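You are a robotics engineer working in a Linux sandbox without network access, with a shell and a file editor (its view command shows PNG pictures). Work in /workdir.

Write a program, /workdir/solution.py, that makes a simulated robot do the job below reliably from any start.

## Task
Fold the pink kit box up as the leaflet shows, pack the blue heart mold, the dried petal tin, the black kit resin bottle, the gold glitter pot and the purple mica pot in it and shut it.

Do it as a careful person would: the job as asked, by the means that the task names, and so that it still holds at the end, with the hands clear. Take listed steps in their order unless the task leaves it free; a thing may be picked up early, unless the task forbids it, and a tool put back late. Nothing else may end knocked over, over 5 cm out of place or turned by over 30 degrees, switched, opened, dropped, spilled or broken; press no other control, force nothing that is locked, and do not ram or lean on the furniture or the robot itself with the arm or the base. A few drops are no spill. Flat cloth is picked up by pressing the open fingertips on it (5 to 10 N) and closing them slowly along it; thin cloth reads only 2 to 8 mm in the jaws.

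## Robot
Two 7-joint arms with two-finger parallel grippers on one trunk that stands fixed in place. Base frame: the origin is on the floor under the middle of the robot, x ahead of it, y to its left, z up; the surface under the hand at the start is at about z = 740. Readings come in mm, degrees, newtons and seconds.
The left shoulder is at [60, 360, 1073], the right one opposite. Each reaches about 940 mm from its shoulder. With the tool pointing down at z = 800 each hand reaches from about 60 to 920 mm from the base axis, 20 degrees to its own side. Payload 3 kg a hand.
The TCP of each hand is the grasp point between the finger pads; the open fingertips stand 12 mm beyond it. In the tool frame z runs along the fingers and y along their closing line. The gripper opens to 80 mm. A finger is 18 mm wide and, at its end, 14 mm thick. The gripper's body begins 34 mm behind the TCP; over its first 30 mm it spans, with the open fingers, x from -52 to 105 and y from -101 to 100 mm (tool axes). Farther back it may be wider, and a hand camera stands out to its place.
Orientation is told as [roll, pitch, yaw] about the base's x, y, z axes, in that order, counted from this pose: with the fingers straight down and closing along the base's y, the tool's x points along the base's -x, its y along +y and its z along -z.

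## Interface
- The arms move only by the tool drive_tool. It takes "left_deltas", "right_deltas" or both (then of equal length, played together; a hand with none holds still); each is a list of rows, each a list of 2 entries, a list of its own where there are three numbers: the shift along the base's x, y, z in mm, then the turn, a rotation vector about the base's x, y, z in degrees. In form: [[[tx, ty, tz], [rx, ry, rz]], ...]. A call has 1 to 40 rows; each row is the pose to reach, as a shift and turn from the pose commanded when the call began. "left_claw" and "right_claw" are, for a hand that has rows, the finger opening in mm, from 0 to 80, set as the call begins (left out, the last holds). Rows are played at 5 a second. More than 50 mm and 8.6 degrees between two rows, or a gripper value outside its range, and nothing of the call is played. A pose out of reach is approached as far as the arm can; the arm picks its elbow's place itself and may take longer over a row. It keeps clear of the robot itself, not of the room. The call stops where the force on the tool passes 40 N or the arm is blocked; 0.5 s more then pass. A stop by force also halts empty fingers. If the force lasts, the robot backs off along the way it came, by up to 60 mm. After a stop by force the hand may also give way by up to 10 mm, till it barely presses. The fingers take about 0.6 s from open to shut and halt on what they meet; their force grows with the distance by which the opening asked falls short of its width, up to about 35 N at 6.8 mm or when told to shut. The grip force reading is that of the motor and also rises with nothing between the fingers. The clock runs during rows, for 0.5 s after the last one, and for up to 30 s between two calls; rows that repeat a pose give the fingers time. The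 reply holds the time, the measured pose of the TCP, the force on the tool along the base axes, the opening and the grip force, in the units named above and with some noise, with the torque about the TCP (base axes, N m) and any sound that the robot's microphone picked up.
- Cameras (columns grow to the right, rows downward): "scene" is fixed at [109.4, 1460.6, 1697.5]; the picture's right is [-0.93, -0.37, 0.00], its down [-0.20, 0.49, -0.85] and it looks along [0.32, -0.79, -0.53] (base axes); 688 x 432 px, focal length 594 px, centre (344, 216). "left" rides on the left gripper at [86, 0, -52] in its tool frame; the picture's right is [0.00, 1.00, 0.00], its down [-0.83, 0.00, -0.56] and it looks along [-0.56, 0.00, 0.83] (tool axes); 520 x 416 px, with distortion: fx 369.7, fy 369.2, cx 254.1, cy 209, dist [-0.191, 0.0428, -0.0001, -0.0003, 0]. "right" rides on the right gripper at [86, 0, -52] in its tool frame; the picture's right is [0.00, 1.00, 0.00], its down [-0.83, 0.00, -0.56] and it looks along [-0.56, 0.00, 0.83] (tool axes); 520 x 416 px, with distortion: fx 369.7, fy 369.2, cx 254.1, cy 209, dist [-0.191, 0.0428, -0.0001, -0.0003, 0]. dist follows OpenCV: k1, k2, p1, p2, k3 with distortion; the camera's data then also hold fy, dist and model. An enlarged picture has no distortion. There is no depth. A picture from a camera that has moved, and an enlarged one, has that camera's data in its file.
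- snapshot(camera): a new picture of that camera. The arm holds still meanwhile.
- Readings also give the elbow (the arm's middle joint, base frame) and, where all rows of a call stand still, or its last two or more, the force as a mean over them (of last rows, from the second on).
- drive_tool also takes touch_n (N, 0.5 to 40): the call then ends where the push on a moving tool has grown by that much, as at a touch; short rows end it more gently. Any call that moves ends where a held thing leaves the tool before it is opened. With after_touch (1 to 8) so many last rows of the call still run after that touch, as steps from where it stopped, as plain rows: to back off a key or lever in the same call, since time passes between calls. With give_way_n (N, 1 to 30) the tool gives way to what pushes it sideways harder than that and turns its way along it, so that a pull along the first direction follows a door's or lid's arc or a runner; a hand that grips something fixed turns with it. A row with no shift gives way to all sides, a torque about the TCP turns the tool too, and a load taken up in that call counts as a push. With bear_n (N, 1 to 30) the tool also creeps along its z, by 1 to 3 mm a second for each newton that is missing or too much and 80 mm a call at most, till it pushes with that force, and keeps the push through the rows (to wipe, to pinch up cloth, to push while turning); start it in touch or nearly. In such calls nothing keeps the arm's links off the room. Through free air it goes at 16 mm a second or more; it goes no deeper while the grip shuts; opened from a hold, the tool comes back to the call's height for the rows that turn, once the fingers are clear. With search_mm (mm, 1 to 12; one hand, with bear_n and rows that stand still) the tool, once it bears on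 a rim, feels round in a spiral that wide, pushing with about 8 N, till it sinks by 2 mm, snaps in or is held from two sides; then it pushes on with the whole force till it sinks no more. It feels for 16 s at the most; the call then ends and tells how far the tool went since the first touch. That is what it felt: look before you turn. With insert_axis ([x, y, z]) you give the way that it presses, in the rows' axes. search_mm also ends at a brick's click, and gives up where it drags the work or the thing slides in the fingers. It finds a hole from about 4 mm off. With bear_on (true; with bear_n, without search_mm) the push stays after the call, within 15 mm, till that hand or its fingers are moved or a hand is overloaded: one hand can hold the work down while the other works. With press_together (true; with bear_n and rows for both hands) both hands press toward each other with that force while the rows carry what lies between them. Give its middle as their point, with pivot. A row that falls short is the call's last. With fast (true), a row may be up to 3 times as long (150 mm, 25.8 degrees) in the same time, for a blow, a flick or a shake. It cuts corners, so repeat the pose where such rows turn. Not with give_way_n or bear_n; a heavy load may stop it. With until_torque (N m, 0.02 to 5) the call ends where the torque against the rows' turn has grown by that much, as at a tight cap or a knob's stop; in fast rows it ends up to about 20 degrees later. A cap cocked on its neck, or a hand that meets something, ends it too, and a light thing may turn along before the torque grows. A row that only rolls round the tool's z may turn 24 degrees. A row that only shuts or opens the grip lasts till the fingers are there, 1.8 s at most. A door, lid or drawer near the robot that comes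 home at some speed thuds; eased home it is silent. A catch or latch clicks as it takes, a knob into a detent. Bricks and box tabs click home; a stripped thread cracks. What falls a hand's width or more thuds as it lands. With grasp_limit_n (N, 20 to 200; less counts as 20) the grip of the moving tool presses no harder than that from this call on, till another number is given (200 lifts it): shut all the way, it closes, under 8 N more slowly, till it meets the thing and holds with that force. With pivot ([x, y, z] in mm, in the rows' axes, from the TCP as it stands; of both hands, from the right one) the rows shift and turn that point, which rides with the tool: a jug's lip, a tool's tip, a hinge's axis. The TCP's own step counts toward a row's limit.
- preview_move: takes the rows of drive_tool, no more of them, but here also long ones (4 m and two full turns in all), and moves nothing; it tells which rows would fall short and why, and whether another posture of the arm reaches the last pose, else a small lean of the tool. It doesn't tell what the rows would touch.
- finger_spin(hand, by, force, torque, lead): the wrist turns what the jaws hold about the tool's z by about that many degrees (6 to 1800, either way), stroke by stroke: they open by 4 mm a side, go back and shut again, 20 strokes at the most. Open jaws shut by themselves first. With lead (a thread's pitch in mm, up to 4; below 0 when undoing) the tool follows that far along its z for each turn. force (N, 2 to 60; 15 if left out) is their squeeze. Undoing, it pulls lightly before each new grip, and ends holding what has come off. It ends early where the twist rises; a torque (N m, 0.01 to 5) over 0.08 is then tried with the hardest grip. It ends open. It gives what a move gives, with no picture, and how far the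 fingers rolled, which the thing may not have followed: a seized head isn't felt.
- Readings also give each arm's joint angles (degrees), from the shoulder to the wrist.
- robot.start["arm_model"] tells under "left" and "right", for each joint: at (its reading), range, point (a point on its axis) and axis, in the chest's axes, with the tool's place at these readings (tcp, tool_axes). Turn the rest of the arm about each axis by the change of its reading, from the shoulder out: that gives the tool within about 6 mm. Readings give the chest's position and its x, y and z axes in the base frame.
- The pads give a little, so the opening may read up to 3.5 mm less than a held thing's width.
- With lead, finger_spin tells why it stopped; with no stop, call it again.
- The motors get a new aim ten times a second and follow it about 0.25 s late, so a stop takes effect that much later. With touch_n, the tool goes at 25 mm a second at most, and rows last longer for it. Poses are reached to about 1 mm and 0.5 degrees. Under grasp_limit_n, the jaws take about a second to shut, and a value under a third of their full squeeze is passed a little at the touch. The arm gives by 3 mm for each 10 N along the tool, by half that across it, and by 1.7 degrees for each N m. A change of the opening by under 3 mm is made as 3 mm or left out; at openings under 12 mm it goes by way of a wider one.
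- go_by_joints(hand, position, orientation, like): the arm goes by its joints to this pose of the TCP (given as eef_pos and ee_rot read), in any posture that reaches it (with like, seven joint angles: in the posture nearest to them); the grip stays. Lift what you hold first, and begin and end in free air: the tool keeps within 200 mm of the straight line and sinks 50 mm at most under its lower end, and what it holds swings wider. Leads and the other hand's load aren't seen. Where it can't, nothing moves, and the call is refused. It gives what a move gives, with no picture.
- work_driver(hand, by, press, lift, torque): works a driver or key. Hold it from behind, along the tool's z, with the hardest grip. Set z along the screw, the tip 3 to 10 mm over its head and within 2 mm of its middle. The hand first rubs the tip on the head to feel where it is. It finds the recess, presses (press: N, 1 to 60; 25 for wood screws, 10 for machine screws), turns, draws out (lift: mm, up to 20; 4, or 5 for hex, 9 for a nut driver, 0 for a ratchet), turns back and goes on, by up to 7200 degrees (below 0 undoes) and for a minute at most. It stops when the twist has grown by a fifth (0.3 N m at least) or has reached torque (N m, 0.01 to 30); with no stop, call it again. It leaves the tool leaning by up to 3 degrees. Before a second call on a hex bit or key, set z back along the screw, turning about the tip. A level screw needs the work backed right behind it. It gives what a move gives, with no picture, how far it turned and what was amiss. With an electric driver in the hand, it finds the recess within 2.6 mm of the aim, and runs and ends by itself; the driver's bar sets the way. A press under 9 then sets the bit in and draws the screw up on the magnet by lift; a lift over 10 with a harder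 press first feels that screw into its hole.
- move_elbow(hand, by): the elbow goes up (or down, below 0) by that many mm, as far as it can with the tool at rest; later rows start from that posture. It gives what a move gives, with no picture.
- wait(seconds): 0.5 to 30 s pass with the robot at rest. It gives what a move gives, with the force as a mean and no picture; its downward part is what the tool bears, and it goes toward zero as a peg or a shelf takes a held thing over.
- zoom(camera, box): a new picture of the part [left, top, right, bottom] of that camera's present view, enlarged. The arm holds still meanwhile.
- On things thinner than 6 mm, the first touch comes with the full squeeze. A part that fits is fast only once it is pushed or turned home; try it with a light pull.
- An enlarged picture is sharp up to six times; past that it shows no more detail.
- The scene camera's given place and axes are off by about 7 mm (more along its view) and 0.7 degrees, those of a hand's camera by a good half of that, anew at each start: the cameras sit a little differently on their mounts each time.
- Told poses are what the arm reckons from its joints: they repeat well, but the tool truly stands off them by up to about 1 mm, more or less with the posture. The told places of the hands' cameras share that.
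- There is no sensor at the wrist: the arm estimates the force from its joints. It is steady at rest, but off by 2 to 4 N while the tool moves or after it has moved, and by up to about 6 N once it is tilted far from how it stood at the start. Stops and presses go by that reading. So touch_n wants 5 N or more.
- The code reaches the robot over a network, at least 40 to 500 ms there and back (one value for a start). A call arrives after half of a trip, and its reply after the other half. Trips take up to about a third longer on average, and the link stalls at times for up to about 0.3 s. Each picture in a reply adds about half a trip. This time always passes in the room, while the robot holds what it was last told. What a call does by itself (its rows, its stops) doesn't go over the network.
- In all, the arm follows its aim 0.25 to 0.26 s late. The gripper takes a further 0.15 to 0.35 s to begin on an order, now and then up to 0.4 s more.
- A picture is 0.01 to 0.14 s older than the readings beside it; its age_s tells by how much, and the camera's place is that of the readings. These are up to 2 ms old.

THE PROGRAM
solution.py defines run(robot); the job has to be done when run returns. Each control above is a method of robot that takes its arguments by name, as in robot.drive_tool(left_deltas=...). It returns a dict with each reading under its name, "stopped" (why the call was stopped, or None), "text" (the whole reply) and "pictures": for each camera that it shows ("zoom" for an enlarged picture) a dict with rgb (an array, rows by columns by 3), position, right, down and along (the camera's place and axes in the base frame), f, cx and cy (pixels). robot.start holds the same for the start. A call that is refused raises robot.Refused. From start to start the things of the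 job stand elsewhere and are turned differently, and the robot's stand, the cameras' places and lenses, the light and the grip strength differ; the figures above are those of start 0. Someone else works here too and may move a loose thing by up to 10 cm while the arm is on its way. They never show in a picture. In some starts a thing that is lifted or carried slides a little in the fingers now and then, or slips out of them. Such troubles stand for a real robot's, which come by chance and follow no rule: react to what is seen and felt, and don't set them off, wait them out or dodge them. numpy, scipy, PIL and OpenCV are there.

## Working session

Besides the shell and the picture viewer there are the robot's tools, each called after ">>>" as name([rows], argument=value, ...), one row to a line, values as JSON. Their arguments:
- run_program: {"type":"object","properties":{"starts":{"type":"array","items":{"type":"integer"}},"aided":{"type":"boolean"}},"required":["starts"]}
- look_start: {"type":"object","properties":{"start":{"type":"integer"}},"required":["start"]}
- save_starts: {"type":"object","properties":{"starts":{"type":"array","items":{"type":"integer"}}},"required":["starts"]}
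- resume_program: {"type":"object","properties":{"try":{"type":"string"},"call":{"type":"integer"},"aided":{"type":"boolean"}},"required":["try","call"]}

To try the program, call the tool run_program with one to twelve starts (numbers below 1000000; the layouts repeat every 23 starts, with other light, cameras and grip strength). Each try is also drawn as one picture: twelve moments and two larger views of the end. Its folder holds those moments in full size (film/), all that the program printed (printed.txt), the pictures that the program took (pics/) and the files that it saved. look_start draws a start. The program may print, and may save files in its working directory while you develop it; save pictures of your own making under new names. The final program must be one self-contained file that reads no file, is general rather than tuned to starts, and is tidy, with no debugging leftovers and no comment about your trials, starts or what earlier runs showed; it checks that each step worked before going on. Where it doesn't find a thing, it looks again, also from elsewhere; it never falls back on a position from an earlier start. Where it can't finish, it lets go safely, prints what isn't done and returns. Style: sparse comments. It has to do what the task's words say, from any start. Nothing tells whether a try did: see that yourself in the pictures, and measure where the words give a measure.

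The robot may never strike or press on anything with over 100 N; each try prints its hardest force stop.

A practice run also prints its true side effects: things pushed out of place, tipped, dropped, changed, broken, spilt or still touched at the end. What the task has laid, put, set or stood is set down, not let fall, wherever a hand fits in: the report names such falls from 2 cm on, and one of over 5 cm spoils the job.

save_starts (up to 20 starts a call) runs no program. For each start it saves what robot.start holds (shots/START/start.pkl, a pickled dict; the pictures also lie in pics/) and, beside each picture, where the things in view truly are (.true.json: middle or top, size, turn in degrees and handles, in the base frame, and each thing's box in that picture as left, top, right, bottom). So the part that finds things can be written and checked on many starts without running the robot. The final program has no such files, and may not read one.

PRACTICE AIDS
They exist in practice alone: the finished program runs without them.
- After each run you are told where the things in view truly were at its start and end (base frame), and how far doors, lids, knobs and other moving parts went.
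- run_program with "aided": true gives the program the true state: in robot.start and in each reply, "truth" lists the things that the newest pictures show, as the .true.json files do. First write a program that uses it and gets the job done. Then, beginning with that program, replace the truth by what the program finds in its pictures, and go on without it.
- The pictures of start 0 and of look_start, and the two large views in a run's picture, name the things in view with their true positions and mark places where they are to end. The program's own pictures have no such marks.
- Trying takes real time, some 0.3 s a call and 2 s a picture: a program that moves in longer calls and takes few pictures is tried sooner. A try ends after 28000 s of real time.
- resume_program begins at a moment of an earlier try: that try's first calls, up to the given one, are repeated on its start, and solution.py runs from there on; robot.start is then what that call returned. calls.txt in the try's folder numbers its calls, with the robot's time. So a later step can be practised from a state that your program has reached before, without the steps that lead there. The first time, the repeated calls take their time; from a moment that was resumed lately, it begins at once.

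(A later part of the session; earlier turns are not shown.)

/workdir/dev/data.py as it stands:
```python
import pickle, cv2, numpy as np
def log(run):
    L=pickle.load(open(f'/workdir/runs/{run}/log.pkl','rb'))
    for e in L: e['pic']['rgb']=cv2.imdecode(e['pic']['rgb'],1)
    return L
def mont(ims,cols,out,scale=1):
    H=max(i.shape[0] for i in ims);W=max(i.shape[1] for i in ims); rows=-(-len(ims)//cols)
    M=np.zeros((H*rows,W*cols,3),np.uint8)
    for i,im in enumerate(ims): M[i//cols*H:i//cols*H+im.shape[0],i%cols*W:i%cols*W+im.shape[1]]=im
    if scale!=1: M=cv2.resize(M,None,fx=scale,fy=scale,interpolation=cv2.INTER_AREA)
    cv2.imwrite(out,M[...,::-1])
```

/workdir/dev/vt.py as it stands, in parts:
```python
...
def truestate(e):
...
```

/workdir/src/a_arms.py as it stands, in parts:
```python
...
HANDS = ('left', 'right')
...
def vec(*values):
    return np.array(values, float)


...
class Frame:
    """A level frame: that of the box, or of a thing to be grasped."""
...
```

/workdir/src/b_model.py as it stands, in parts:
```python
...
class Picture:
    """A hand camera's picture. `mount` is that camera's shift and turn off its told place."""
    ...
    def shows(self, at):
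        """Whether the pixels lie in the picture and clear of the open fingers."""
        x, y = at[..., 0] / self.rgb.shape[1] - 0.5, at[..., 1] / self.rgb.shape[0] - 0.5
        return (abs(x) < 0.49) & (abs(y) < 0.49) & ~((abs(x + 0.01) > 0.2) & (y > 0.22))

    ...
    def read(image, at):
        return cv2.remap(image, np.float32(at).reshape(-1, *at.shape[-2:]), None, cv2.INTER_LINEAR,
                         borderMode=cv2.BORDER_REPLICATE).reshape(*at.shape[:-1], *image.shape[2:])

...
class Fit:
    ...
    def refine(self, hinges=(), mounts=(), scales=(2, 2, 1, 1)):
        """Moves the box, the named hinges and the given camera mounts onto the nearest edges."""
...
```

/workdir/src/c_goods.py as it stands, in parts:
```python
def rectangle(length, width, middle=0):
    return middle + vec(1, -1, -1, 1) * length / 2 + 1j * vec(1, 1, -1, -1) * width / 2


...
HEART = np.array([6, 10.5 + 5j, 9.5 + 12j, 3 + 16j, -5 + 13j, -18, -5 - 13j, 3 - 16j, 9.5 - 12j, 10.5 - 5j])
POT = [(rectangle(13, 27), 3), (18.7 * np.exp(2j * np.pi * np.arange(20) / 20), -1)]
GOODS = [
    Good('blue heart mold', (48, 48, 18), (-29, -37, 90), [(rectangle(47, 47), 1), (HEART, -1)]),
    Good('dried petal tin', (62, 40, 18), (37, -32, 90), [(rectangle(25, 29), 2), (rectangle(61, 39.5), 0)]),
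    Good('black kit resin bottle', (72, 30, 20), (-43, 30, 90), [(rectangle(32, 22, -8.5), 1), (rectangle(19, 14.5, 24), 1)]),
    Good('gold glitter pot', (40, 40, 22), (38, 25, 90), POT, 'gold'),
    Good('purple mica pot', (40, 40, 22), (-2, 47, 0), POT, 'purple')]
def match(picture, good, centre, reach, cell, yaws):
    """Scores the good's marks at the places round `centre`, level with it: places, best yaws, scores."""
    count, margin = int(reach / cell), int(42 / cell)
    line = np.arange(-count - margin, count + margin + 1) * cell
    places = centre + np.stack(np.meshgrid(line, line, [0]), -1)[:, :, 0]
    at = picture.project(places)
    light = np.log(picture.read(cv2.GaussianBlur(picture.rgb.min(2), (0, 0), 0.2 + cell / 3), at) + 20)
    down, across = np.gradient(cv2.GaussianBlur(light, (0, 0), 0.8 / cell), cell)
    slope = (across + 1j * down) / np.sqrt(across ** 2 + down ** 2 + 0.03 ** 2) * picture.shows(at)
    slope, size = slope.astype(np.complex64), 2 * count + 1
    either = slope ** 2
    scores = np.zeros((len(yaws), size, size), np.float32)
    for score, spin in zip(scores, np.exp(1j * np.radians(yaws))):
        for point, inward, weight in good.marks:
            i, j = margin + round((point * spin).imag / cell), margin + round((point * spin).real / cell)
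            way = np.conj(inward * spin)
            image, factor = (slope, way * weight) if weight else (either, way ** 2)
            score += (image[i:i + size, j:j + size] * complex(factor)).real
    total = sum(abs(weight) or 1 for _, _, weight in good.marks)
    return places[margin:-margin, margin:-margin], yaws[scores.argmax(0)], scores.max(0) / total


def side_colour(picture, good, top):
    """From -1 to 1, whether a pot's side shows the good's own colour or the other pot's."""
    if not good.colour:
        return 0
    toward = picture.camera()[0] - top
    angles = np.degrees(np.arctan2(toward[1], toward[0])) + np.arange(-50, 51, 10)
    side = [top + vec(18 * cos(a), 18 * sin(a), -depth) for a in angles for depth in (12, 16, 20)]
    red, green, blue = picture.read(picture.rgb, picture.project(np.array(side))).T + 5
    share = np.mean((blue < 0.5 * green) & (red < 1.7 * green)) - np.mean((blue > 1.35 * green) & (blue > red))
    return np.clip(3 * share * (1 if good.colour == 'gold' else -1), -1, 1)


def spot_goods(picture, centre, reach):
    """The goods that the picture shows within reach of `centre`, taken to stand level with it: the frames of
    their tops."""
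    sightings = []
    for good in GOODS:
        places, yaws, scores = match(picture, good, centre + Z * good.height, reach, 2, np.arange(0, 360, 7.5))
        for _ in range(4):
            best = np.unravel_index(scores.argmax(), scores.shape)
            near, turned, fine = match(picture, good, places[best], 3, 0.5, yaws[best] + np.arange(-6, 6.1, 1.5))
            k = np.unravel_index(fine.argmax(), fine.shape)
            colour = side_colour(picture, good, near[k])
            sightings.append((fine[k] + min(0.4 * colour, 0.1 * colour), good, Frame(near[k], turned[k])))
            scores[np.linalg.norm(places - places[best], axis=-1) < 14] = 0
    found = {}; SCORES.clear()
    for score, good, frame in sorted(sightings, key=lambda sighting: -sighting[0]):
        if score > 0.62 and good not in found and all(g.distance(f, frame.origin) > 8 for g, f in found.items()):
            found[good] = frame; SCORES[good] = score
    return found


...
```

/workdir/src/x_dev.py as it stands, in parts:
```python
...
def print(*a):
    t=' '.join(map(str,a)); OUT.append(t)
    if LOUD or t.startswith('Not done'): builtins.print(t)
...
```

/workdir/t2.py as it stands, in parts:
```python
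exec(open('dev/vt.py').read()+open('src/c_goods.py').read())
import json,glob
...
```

```bash
cd /workdir; python3 - <<'E'
s=open('src/c_goods.py').read()
s=s.replace("""    light = np.log(picture.read(cv2.GaussianBlur(picture.rgb.min(2), (0, 0), 0.2 + cell / 3), at) + 20)
""","""    unlettered = cv2.morphologyEx(picture.rgb.min(2), cv2.MORPH_CLOSE, np.ones((3, 3)))
    light = np.log(picture.read(cv2.GaussianBlur(unlettered, (0, 0), 0.2 + cell / 3), at) + 20)
""")
s=s.replace("np.arange(0, 360, 7.5)","np.arange(0, 360, 6)").replace("for _ in range(4)","for _ in range(5)").replace("np.arange(-6, 6.1, 1.5)","np.arange(-6, 6.1, 1)")
open('src/c_goods.py','w').write(s)
E
python3 t2.py | cut -c1-190; cat > t3.py <<'E'
exec(open('t2.py').read().split('for run in')[0])
L=log('046_start1'); m={h:np.zeros(6) for h in HANDS}
P=[Picture(e['pic'],m[e['hand']]) for e in L[:10]]; T=truestate(L[9])
f=Fit(card,P,T*(np.arange(17)<3)); f.refine(mounts=list(m.values()),scales=(4,2,2,1,1))
e=L[44]; p=Picture(e['pic'],m['right']); t=e['truth'][GOODS[1].name]; top=vec(*t['centre'][:2],766)
for cell in (2,0.5):
    a,b,c=match(p,GOODS[1],top,6,cell,t['yaw']+90+np.arange(-6,7,2.)); k=np.unravel_index(c.argmax(),c.shape); print(a[k]-top,b[k],c[k])
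E
python3 t3.py
```

```text
046_start1 survey -1.0,1.5,1 0.90 | 0.0,2.0,0 0.96 | -1.5,0.5,-1 0.97 | 0.0,0.0,-2 0.91 | 1.5,2.5,1 0.70 1.205275535583496
046_start1 survey 1.0,-1.0,-2 0.73 | -0.5,-3.0,-2 0.64 | NONE(out) | 1.0,1.0,-2 0.90 | 3.5,2.0,-1 0.71
    1 1.0,1.0,0 0.94 |  1.0,1.5,0 0.98 |  1.0,1.5,-1 0.99 |  3.0,0.5,1 0.97 |  2.0,2.0,-2 0.95 | 
    2 0.0,0.5,1 0.88 |  NONE | FALSE black  0.71 |  -1.5,0.0,0 0.89 |  1.0,0.0,-1 0.94 |  1.0,1.0,4 0.96 | 
    3 NONE |  1.0,2.5,-1 0.75 | FALSE black  0.62 |  0.0,1.0,1 0.94 |  1.0,2.5,0 0.98 |  0.0,1.5,-1 0.86 | 
  tray 1.0,5.0,-1 0.96 | -0.5,2.5,1 0.80 | 0.5,2.0,2 0.93 | 1.0,2.5,0 0.93 | 0.0,1.5,-1 0.86
046_start15 survey -1.0,1.5,1 0.80 | 1.5,1.0,0 0.90 | -1.0,0.0,0 0.97 | 1.0,0.5,1 0.91 | 0.5,-6.0,-2 0.63 1.0810437202453613
046_start15 survey NONE | NONE | 6.5,-199.0,86 0.64 | 2.0,1.0,-1 0.93 | NONE
    1 0.5,0.5,0 0.90 |  1.0,0.5,1 0.94 |  0.0,-0.5,1 0.99 |  2.5,0.0,1 0.97 |  2.0,1.0,1 0.95 | 
    2 -2.5,1.0,0 0.83 |  -0.5,0.0,0 0.95 |  -3.0,0.5,1 0.92 |  0.0,0.0,0 1.09 |  0.5,-0.5,2 1.07 | 
    3 NONE |  1.0,0.5,-1 0.69 | FALSE gold g 0.67 |  0.5,-1.5,0 0.91 |  0.5,-0.5,1 0.99 |  0.0,1.0,2 0.90 | 
  tray 1.5,2.5,0 0.94 | 0.5,2.0,0 0.92 | 1.0,0.0,3 0.91 | 0.5,1.0,-1 1.06 | 0.0,1.0,2 0.90
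0 -6.0,4.0,0 0.81 | -1.0,4.0,0 0.67 | -6.5,0.5,-3 0.94 | -2.0,2.0,0 0.89 | -0.5,3.0,-1 0.73
1 1.0,2.5,1 0.86 | 1.0,3.0,1 0.95 | 1.0,2.5,-2 0.96 | 3.0,3.0,-2 0.94 | 1.5,4.0,2 0.80
2 -6.5,0.0,1 0.79 | -1.0,-0.5,0 0.90 | -8.5,-2.5,-3 0.93 | -3.0,-2.0,2 0.95 | 0.0,-2.5,0 0.89
3 4.5,7.0,1 0.78 | 4.0,6.0,0 0.92 | 4.0,8.0,-1 0.95 | 3.5,8.0,-2 0.95 | 3.0,8.0,-2 0.89
4 3.5,-4.0,2 0.70 | 6.0,-2.0,-1 0.88 | NONE | 6.5,-2.0,4 1.01 | 8.0,-2.5,0 0.83
5 0.5,-2.0,1 0.83 | 0.0,-2.5,1 0.91 | -1.5,-2.5,-1 0.96 | 0.0,-2.0,0 0.96 | 1.0,-2.5,1 0.84
6 -2.5,0.0,-1 0.79 | -2.0,-0.5,0 0.91 | NONE(out) | -1.0,-1.0,0 0.94 | -1.5,-0.5,-2 0.87
7 0.5,4.5,0 0.80 | 1.5,4.0,0 0.69 | -0.5,3.5,-2 0.95 | 0.5,5.0,0 0.92 | 0.5,-8.5,5 0.63
8 -1.0,-3.0,0 0.79 | -1.0,-3.5,0 0.94 | -1.5,-4.0,-1 0.96 | 1.5,-3.0,1 0.95 | -1.0,-2.0,-1 0.85
9 -4.0,-0.5,0 0.81 | -3.0,-0.5,0 0.94 | -4.5,-2.0,2 0.97 | -2.5,-0.5,-1 0.93 | -1.0,1.0,0 0.74
10 -2.0,1.5,-1 0.67 | -2.5,3.5,-1 0.77 | -1.0,1.5,-5 0.77 | NONE(out) | -1.0,5.5,-3 0.96
11 4.0,-0.5,1 0.74 | 3.0,-0.5,0 0.86 | 3.0,-0.5,-1 0.97 | 4.0,0.5,3 0.89 | 3.5,0.5,1 0.75
12 5.0,5.0,1 0.88 | 4.5,6.5,1 0.94 | 4.5,5.0,-2 0.97 | 7.0,6.5,1 0.89 | NONE
13 2.0,-5.0,-1 0.66 | 3.0,-4.0,0 0.72 | 2.5,-5.5,-3 0.91 | 4.0,-3.5,-2 0.99 | 4.0,-3.0,1 0.95
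14 -1.5,2.0,-1 0.79 | 0.0,2.0,0 0.82 | -3.5,0.5,-2 0.84 | 0.0,1.0,-1 1.05 | 1.0,1.0,1 0.99
15 -5.0,3.5,1 0.63 | 0.0,3.5,1 0.79 | -3.0,2.0,-3 0.88 | 0.0,2.5,1 0.86 | 1.5,4.0,-1 0.98
16 2.5,-2.5,0 0.83 | 0.0,-2.0,0 0.88 | NONE(out) | 1.0,-0.5,2 1.01 | -1.0,0.5,-1 0.94
17 -3.5,-2.0,0 0.80 | -3.0,-2.0,0 0.93 | -3.5,-2.0,-1 0.70 | -1.5,-2.0,-3 0.97 | -1.5,-1.5,-1 0.91
18 -6.5,-2.0,2 0.79 | -3.0,-2.5,-1 0.91 | -7.5,-3.5,-3 0.93 | -2.5,-3.0,0 1.05 | -1.5,-4.0,0 0.95
19 -7.0,0.5,-2 0.83 | -3.5,0.5,0 0.91 | -7.0,-2.5,-1 0.95 | -2.0,-1.5,-1 1.01 | -1.5,-1.0,2 0.89
[0. 0. 0.] 2.0 0.5197075
[0. 1. 0.] 2.0 0.59680945
```

```bash
cd /workdir; cat > t3.py <<'E'
exec(open('dev/vt.py').read())
A=log('046_start1');B=log('046_start15')
mont([A[44]['pic']['rgb'],A[41]['pic']['rgb'],B[46]['pic']['rgb'],cv2.resize(B[40]['pic']['rgb'][90:194,240:370],None,fx=4,fy=4)],4,'pics/a.png',0.8)
E
python3 t3.py
```

```text
(no output)
```

View /workdir/pics/a.png

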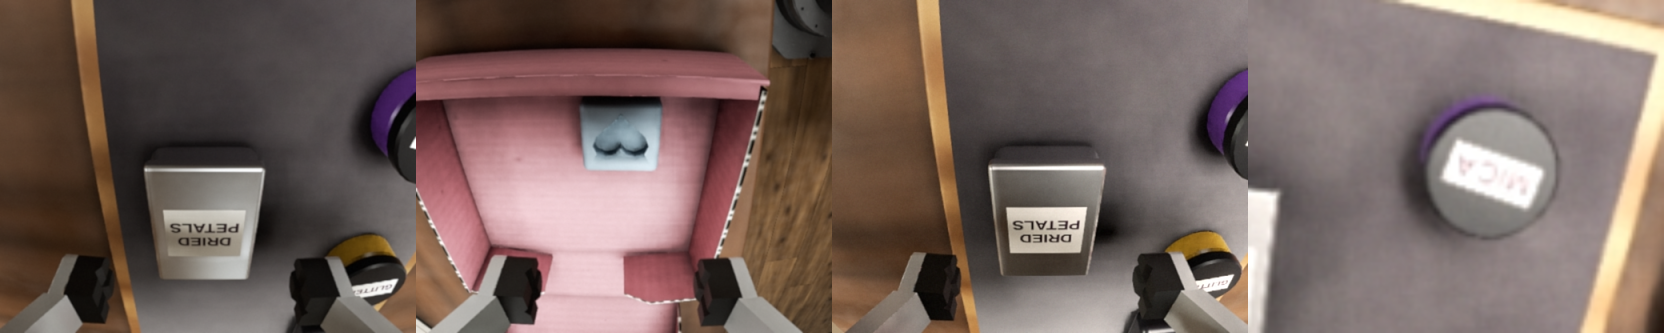

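```bash
cd /workdir; python3 - <<'E'
s=open('src/c_goods.py').read()
a=s.index("    unlettered ="); b=s.index("    scores = np.zeros((len(yaws)")
s=s[:a]+'''    light = np.log(picture.read(cv2.GaussianBlur(picture.rgb, (0, 0), 0.2 + cell / 3), at) + 20)
    down, across = np.gradient(cv2.GaussianBlur(light, (0, 0), 0.8 / cell), cell, axis=(0, 1))
    slopes = ((across + 1j * down) * picture.shows(at)[..., None]).astype(np.complex64)
    bluer = 1.7 * slopes[..., 2] - 0.7 * slopes[..., 0]
    slope = bluer / np.sqrt(abs(bluer) ** 2 + 0.03 ** 2)
    either = (slopes ** 2).mean(2) / ((abs(slopes) ** 2).mean(2) + 0.02 ** 2)
    size = 2 * count + 1
'''+s[b:]
s=s.replace("POT = [(rectangle(13, 27), 3), (18.7 * np.exp(2j * np.pi * np.arange(20) / 20), -1)]","POT = [(rectangle(13, 27), 2), (18.9 * np.exp(2j * np.pi * np.arange(20) / 20), 0)]")
s=s.replace("[(rectangle(25, 29), 2), (rectangle(61, 39.5), 0)]","[(rectangle(25, 29), 0), (rectangle(61, 39.5), 0)]")
open('src/c_goods.py','w').write(s)
E
python3 t2.py | cut -c1-190
```

```text
046_start1 survey -1.0,1.5,1 0.84 | 0.0,2.0,0 0.96 | -1.5,0.5,0 0.97 | 1.5,0.5,2 1.04 | 1.5,1.0,-1 1.05 0.9682967662811279
046_start1 survey 1.0,-1.5,-2 0.79 | -0.5,-3.0,-1 0.65 | NONE(out) | 1.5,0.0,0 1.04 | 2.5,1.5,0 1.05
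    1 1.0,1.0,0 0.91 | FALSE black  0.66 |  1.0,1.5,0 0.99 |  0.0,1.0,0 0.98 |  2.0,0.5,-1 1.07 |  2.0,1.5,-1 1.08 | 
    2 -0.5,0.5,0 0.85 |  0.0,1.0,0 0.92 |  -1.5,0.0,0 0.90 |  0.5,1.0,-1 1.06 |  -0.5,0.5,2 1.06 | 
    3 0.0,1.5,-90 0.63 |  1.0,2.0,-1 0.85 | FALSE black  0.63 |  0.0,1.0,1 0.96 | FALSE gold g 0.76 |  1.0,1.5,0 0.96 |  1.0,1.5,1 1.00 | 
  tray 1.0,5.0,-1 0.96 | 0.0,3.0,1 0.82 | 0.5,2.0,2 0.94 | 0.0,3.0,-1 0.96 | 1.0,1.5,1 1.00
046_start15 survey -1.5,3.0,1 0.70 | 1.5,1.0,0 0.90 | -1.5,0.5,0 0.97 | 0.5,0.0,0 1.05 | 1.0,0.0,0 1.05 0.9197523593902588
046_start15 survey NONE | NONE | NONE(out) | 1.0,0.0,1 1.05 | 1.0,0.0,1 1.06
    1 0.5,0.5,1 0.80 |  1.0,0.5,1 0.95 |  -1.0,0.0,1 0.98 |  1.0,0.5,0 1.07 |  1.5,0.5,-1 1.06 | 
    2 -3.0,1.0,1 0.79 |  -0.5,0.5,0 0.95 |  -3.0,0.5,1 0.93 |  0.0,0.0,0 1.09 |  0.5,0.0,0 1.07 | 
    3 0.0,-1.0,1 0.69 |  0.0,0.5,0 0.82 |  0.5,-1.5,0 0.94 | FALSE gold g 0.78 |  0.5,0.0,5 0.99 |  0.5,1.5,2 0.98 | 
  tray 1.5,3.0,-1 0.95 | 0.5,2.0,1 0.93 | 1.0,0.0,3 0.92 | 1.0,0.5,1 1.07 | 0.5,1.5,2 0.98
0 -7.5,4.0,1 0.67 | -1.0,4.0,0 0.76 | -6.5,0.5,-2 0.94 | -2.0,2.0,2 1.07 | -0.5,2.5,1 1.05
1 1.0,2.5,1 0.79 | 1.0,3.0,1 0.96 | 1.0,2.5,-2 0.96 | 2.0,3.5,1 1.03 | 2.0,3.0,0 1.06
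2 -7.0,0.0,1 0.69 | -1.0,-0.5,0 0.92 | -8.5,-2.5,-3 0.94 | -4.0,-3.0,-2 1.03 | 0.0,-3.5,3 1.04
3 3.5,7.5,-1 0.68 | 4.0,6.0,0 0.92 | 4.0,7.5,0 0.96 | 3.0,8.0,-2 1.05 | 2.0,7.5,-1 1.07
4 2.0,-4.5,-3 0.63 | 5.5,-2.0,-1 0.89 | NONE | 6.5,-1.5,-2 1.03 | 7.0,-2.5,-4 0.95
5 -0.5,-2.0,2 0.71 | -0.5,-2.0,1 0.93 | -1.5,-2.5,-1 0.96 | 0.0,-2.5,1 1.04 | 0.0,-3.0,0 1.04
6 -3.0,0.5,-1 0.72 | -2.0,-0.5,0 0.91 | NONE(out) | -2.5,-1.5,0 1.04 | -2.5,-0.5,0 1.07
7 -1.0,4.0,0 0.71 | 1.5,3.5,0 0.77 | -0.5,3.5,-2 0.95 | 0.0,5.0,2 1.04 | 0.5,2.5,-1 1.06
8 -2.0,-3.0,2 0.75 | -1.0,-3.5,0 0.94 | -2.0,-4.0,-1 0.97 | -0.5,-3.5,1 1.05 | -0.5,-3.0,1 1.06
9 -4.0,-0.5,-1 0.74 | -3.0,-0.5,0 0.95 | -4.5,-2.0,2 0.97 | -2.5,0.0,2 1.05 | -1.0,-0.5,1 1.04
10 NONE | -3.0,3.5,0 0.80 | -1.0,1.5,-5 0.82 | NONE(out) | -2.0,5.0,-3 1.02
11 3.5,0.0,1 0.70 | 3.0,-1.0,1 0.86 | 2.5,-0.5,0 0.97 | 2.5,-0.5,0 1.04 | 2.5,0.5,3 1.04
12 5.0,5.0,1 0.81 | 4.5,6.5,1 0.95 | 4.5,5.0,-2 0.97 | 5.5,5.5,-4 1.04 | 4.0,6.0,-1 1.06
13 NONE | 3.0,-4.0,0 0.80 | 3.0,-5.0,-3 0.93 | 2.5,-3.5,1 1.02 | 3.0,-2.5,0 1.06
14 -4.0,0.5,0 0.67 | 0.5,2.0,0 0.78 | -3.5,0.5,-2 0.85 | -1.5,0.0,-1 1.05 | 0.0,0.0,-1 1.05
15 NONE | 1.5,3.5,0 0.77 | -3.0,2.0,-3 0.93 | -1.5,1.5,5 0.88 | 0.0,2.5,-1 1.04
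16 1.5,-3.5,0 0.70 | 0.0,-2.0,0 0.88 | NONE(out) | 1.0,0.0,1 1.04 | -2.0,0.0,-1 1.06
17 -4.5,-3.0,0 0.70 | -3.0,-2.0,0 0.94 | -4.0,-1.5,0 0.71 | -3.0,-3.5,0 1.02 | -2.5,-1.5,0 1.06
18 -9.0,-2.5,1 0.62 | -3.0,-2.5,-1 0.91 | -7.5,-3.5,-3 0.94 | -4.0,-4.0,2 1.05 | -2.0,-5.0,1 1.06
19 -8.0,0.0,-2 0.73 | -3.0,0.0,1 0.93 | -7.0,-2.5,-1 0.96 | -4.0,-2.0,-2 1.04 | -1.0,-1.5,2 1.06
```

```bash
cd /workdir; python3 - <<'E'
s=open('src/c_goods.py').read()
s=s.replace("[(rectangle(47, 47), 1), (HEART, -1)]","[(rectangle(47, 47), 1.5), (HEART, 0)]")
s=s.replace("""            colour = side_colour(picture, good, near[k])
            sightings.append((fine[k] + min(0.4 * colour, 0.1 * colour), good, Frame(near[k], turned[k])))
""","""            doubt = 0.25 - 0.2 * side_colour(picture, good, near[k]) if good.colour else 0
            sightings.append((fine[k] - doubt, good, Frame(near[k], turned[k])))
""")
s=s.replace("""    if not good.colour:
        return 0
""","")
open('src/c_goods.py','w').write(s)
E
python3 t2.py | cut -c1-190 | awk 'NR<=12 || /NONE/ || /0\.[67]/'
```

```text
046_start1 survey -1.5,1.5,1 0.87 | 0.0,2.0,0 0.96 | -1.5,0.5,0 0.97 | 1.5,0.5,2 0.89 | 1.5,1.0,-1 0.90 0.956768274307251
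046_start1 survey 1.0,-1.5,-2 0.80 | -0.5,-3.0,-1 0.65 | NONE(out) | 1.5,0.0,0 0.89 | 2.5,1.5,0 0.90
    1 1.0,1.0,0 0.92 | FALSE black  0.66 |  1.0,1.5,0 0.99 |  0.0,1.0,0 0.98 |  2.0,0.5,-1 0.92 |  2.0,1.5,-1 0.93 | 
    2 -0.5,0.5,0 0.83 |  0.0,1.0,0 0.92 |  -1.5,0.0,0 0.90 |  0.5,1.0,-1 0.91 |  -0.5,0.5,2 0.91 | 
    3 -0.5,1.5,-1 0.76 |  1.0,2.0,-1 0.85 | FALSE black  0.63 |  0.0,1.0,1 0.96 |  1.0,1.5,0 0.71 |  1.0,1.5,1 0.78 | 
  tray 1.0,5.0,-1 0.96 | 0.0,3.0,1 0.82 | 0.5,2.0,2 0.94 | 0.0,3.0,-1 0.72 | 1.0,1.5,1 0.78
046_start15 survey -2.0,2.0,1 0.78 | 1.5,1.0,0 0.90 | -1.5,0.5,0 0.97 | 0.5,0.0,0 0.90 | 1.0,0.0,0 0.90 0.7426319122314453
046_start15 survey NONE | NONE | NONE(out) | 1.0,0.0,1 0.90 | 1.0,0.0,1 0.91
    1 -0.5,0.0,2 0.86 |  1.0,0.5,1 0.95 |  -1.0,0.0,1 0.98 |  1.0,0.5,0 0.92 |  1.5,0.5,-1 0.91 | 
    2 -3.5,1.0,0 0.79 |  -0.5,0.5,0 0.95 |  -3.0,0.5,1 0.93 |  0.0,0.0,0 0.94 |  0.5,0.0,0 0.92 | 
    3 0.5,-1.0,0 0.73 |  0.0,0.5,0 0.82 |  0.5,-1.5,0 0.94 |  0.5,0.0,5 0.76 |  0.5,1.5,2 0.73 | 
  tray 1.5,3.0,-1 0.95 | 0.5,2.0,1 0.93 | 1.0,0.0,3 0.92 | 1.0,0.5,1 0.92 | 0.5,1.5,2 0.73
0 -7.5,4.0,1 0.74 | -1.0,4.0,0 0.76 | -6.5,0.5,-2 0.94 | -2.0,2.0,2 0.92 | -0.5,2.5,1 0.90
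2 -7.0,0.0,1 0.75 | -1.0,-0.5,0 0.92 | -8.5,-2.5,-3 0.94 | -4.0,-3.0,-2 0.88 | 0.0,-3.5,3 0.89
3 3.0,7.0,-1 0.72 | 4.0,6.0,0 0.92 | 4.0,7.5,0 0.96 | 3.0,8.0,-2 0.90 | 2.0,7.5,-1 0.92
4 NONE | 5.5,-2.0,-1 0.89 | NONE | 6.5,-1.5,-2 0.88 | 7.0,-2.5,-4 0.80
5 -1.5,-3.0,1 0.77 | -0.5,-2.0,1 0.93 | -1.5,-2.5,-1 0.96 | 0.0,-2.5,1 0.89 | 0.0,-3.0,0 0.89
6 -4.0,0.0,0 0.75 | -2.0,-0.5,0 0.91 | NONE(out) | -2.5,-1.5,0 0.89 | -2.5,-0.5,0 0.92
7 -1.0,3.5,1 0.77 | 1.5,3.5,0 0.77 | -0.5,3.5,-2 0.95 | 0.0,5.0,2 0.89 | 0.5,2.5,-1 0.91
8 -3.5,-3.5,1 0.79 | -1.0,-3.5,0 0.94 | -2.0,-4.0,-1 0.97 | -0.5,-3.5,1 0.90 | -0.5,-3.0,1 0.91
9 -5.5,-0.5,-1 0.78 | -3.0,-0.5,0 0.95 | -4.5,-2.0,2 0.97 | -2.5,0.0,2 0.90 | -1.0,-0.5,1 0.89
10 -2.0,1.5,-1 0.64 | -3.0,3.5,0 0.80 | -1.0,1.5,-5 0.82 | NONE(out) | -2.0,5.0,-3 0.87
11 3.0,-1.0,1 0.78 | 3.0,-1.0,1 0.86 | 2.5,-0.5,0 0.97 | 2.5,-0.5,0 0.89 | 2.5,0.5,3 0.89
13 NONE | 3.0,-4.0,0 0.80 | 3.0,-5.0,-3 0.93 | 2.5,-3.5,1 0.87 | 3.0,-2.5,0 0.91
14 -3.5,1.5,2 0.71 | 0.5,2.0,0 0.78 | -3.5,0.5,-2 0.85 | -1.5,0.0,-1 0.90 | 0.0,0.0,-1 0.90
15 NONE | 1.5,3.5,0 0.77 | -3.0,2.0,-3 0.93 | -1.5,1.5,5 0.73 | 0.0,2.5,-1 0.89
16 1.0,-3.5,0 0.72 | 0.0,-2.0,0 0.88 | NONE(out) | 1.0,0.0,1 0.89 | -2.0,0.0,-1 0.91
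17 -5.5,-3.0,1 0.74 | -3.0,-2.0,0 0.94 | -4.0,-1.5,0 0.71 | -3.0,-3.5,0 0.87 | -2.5,-1.5,0 0.91
18 -9.0,-2.5,3 0.70 | -3.0,-2.5,-1 0.91 | -7.5,-3.5,-3 0.94 | -4.0,-4.0,2 0.90 | -2.0,-5.0,1 0.91
19 -9.0,0.5,-2 0.79 | -3.0,0.0,1 0.93 | -7.0,-2.5,-1 0.96 | -4.0,-2.0,-2 0.89 | -1.0,-1.5,2 0.91
```

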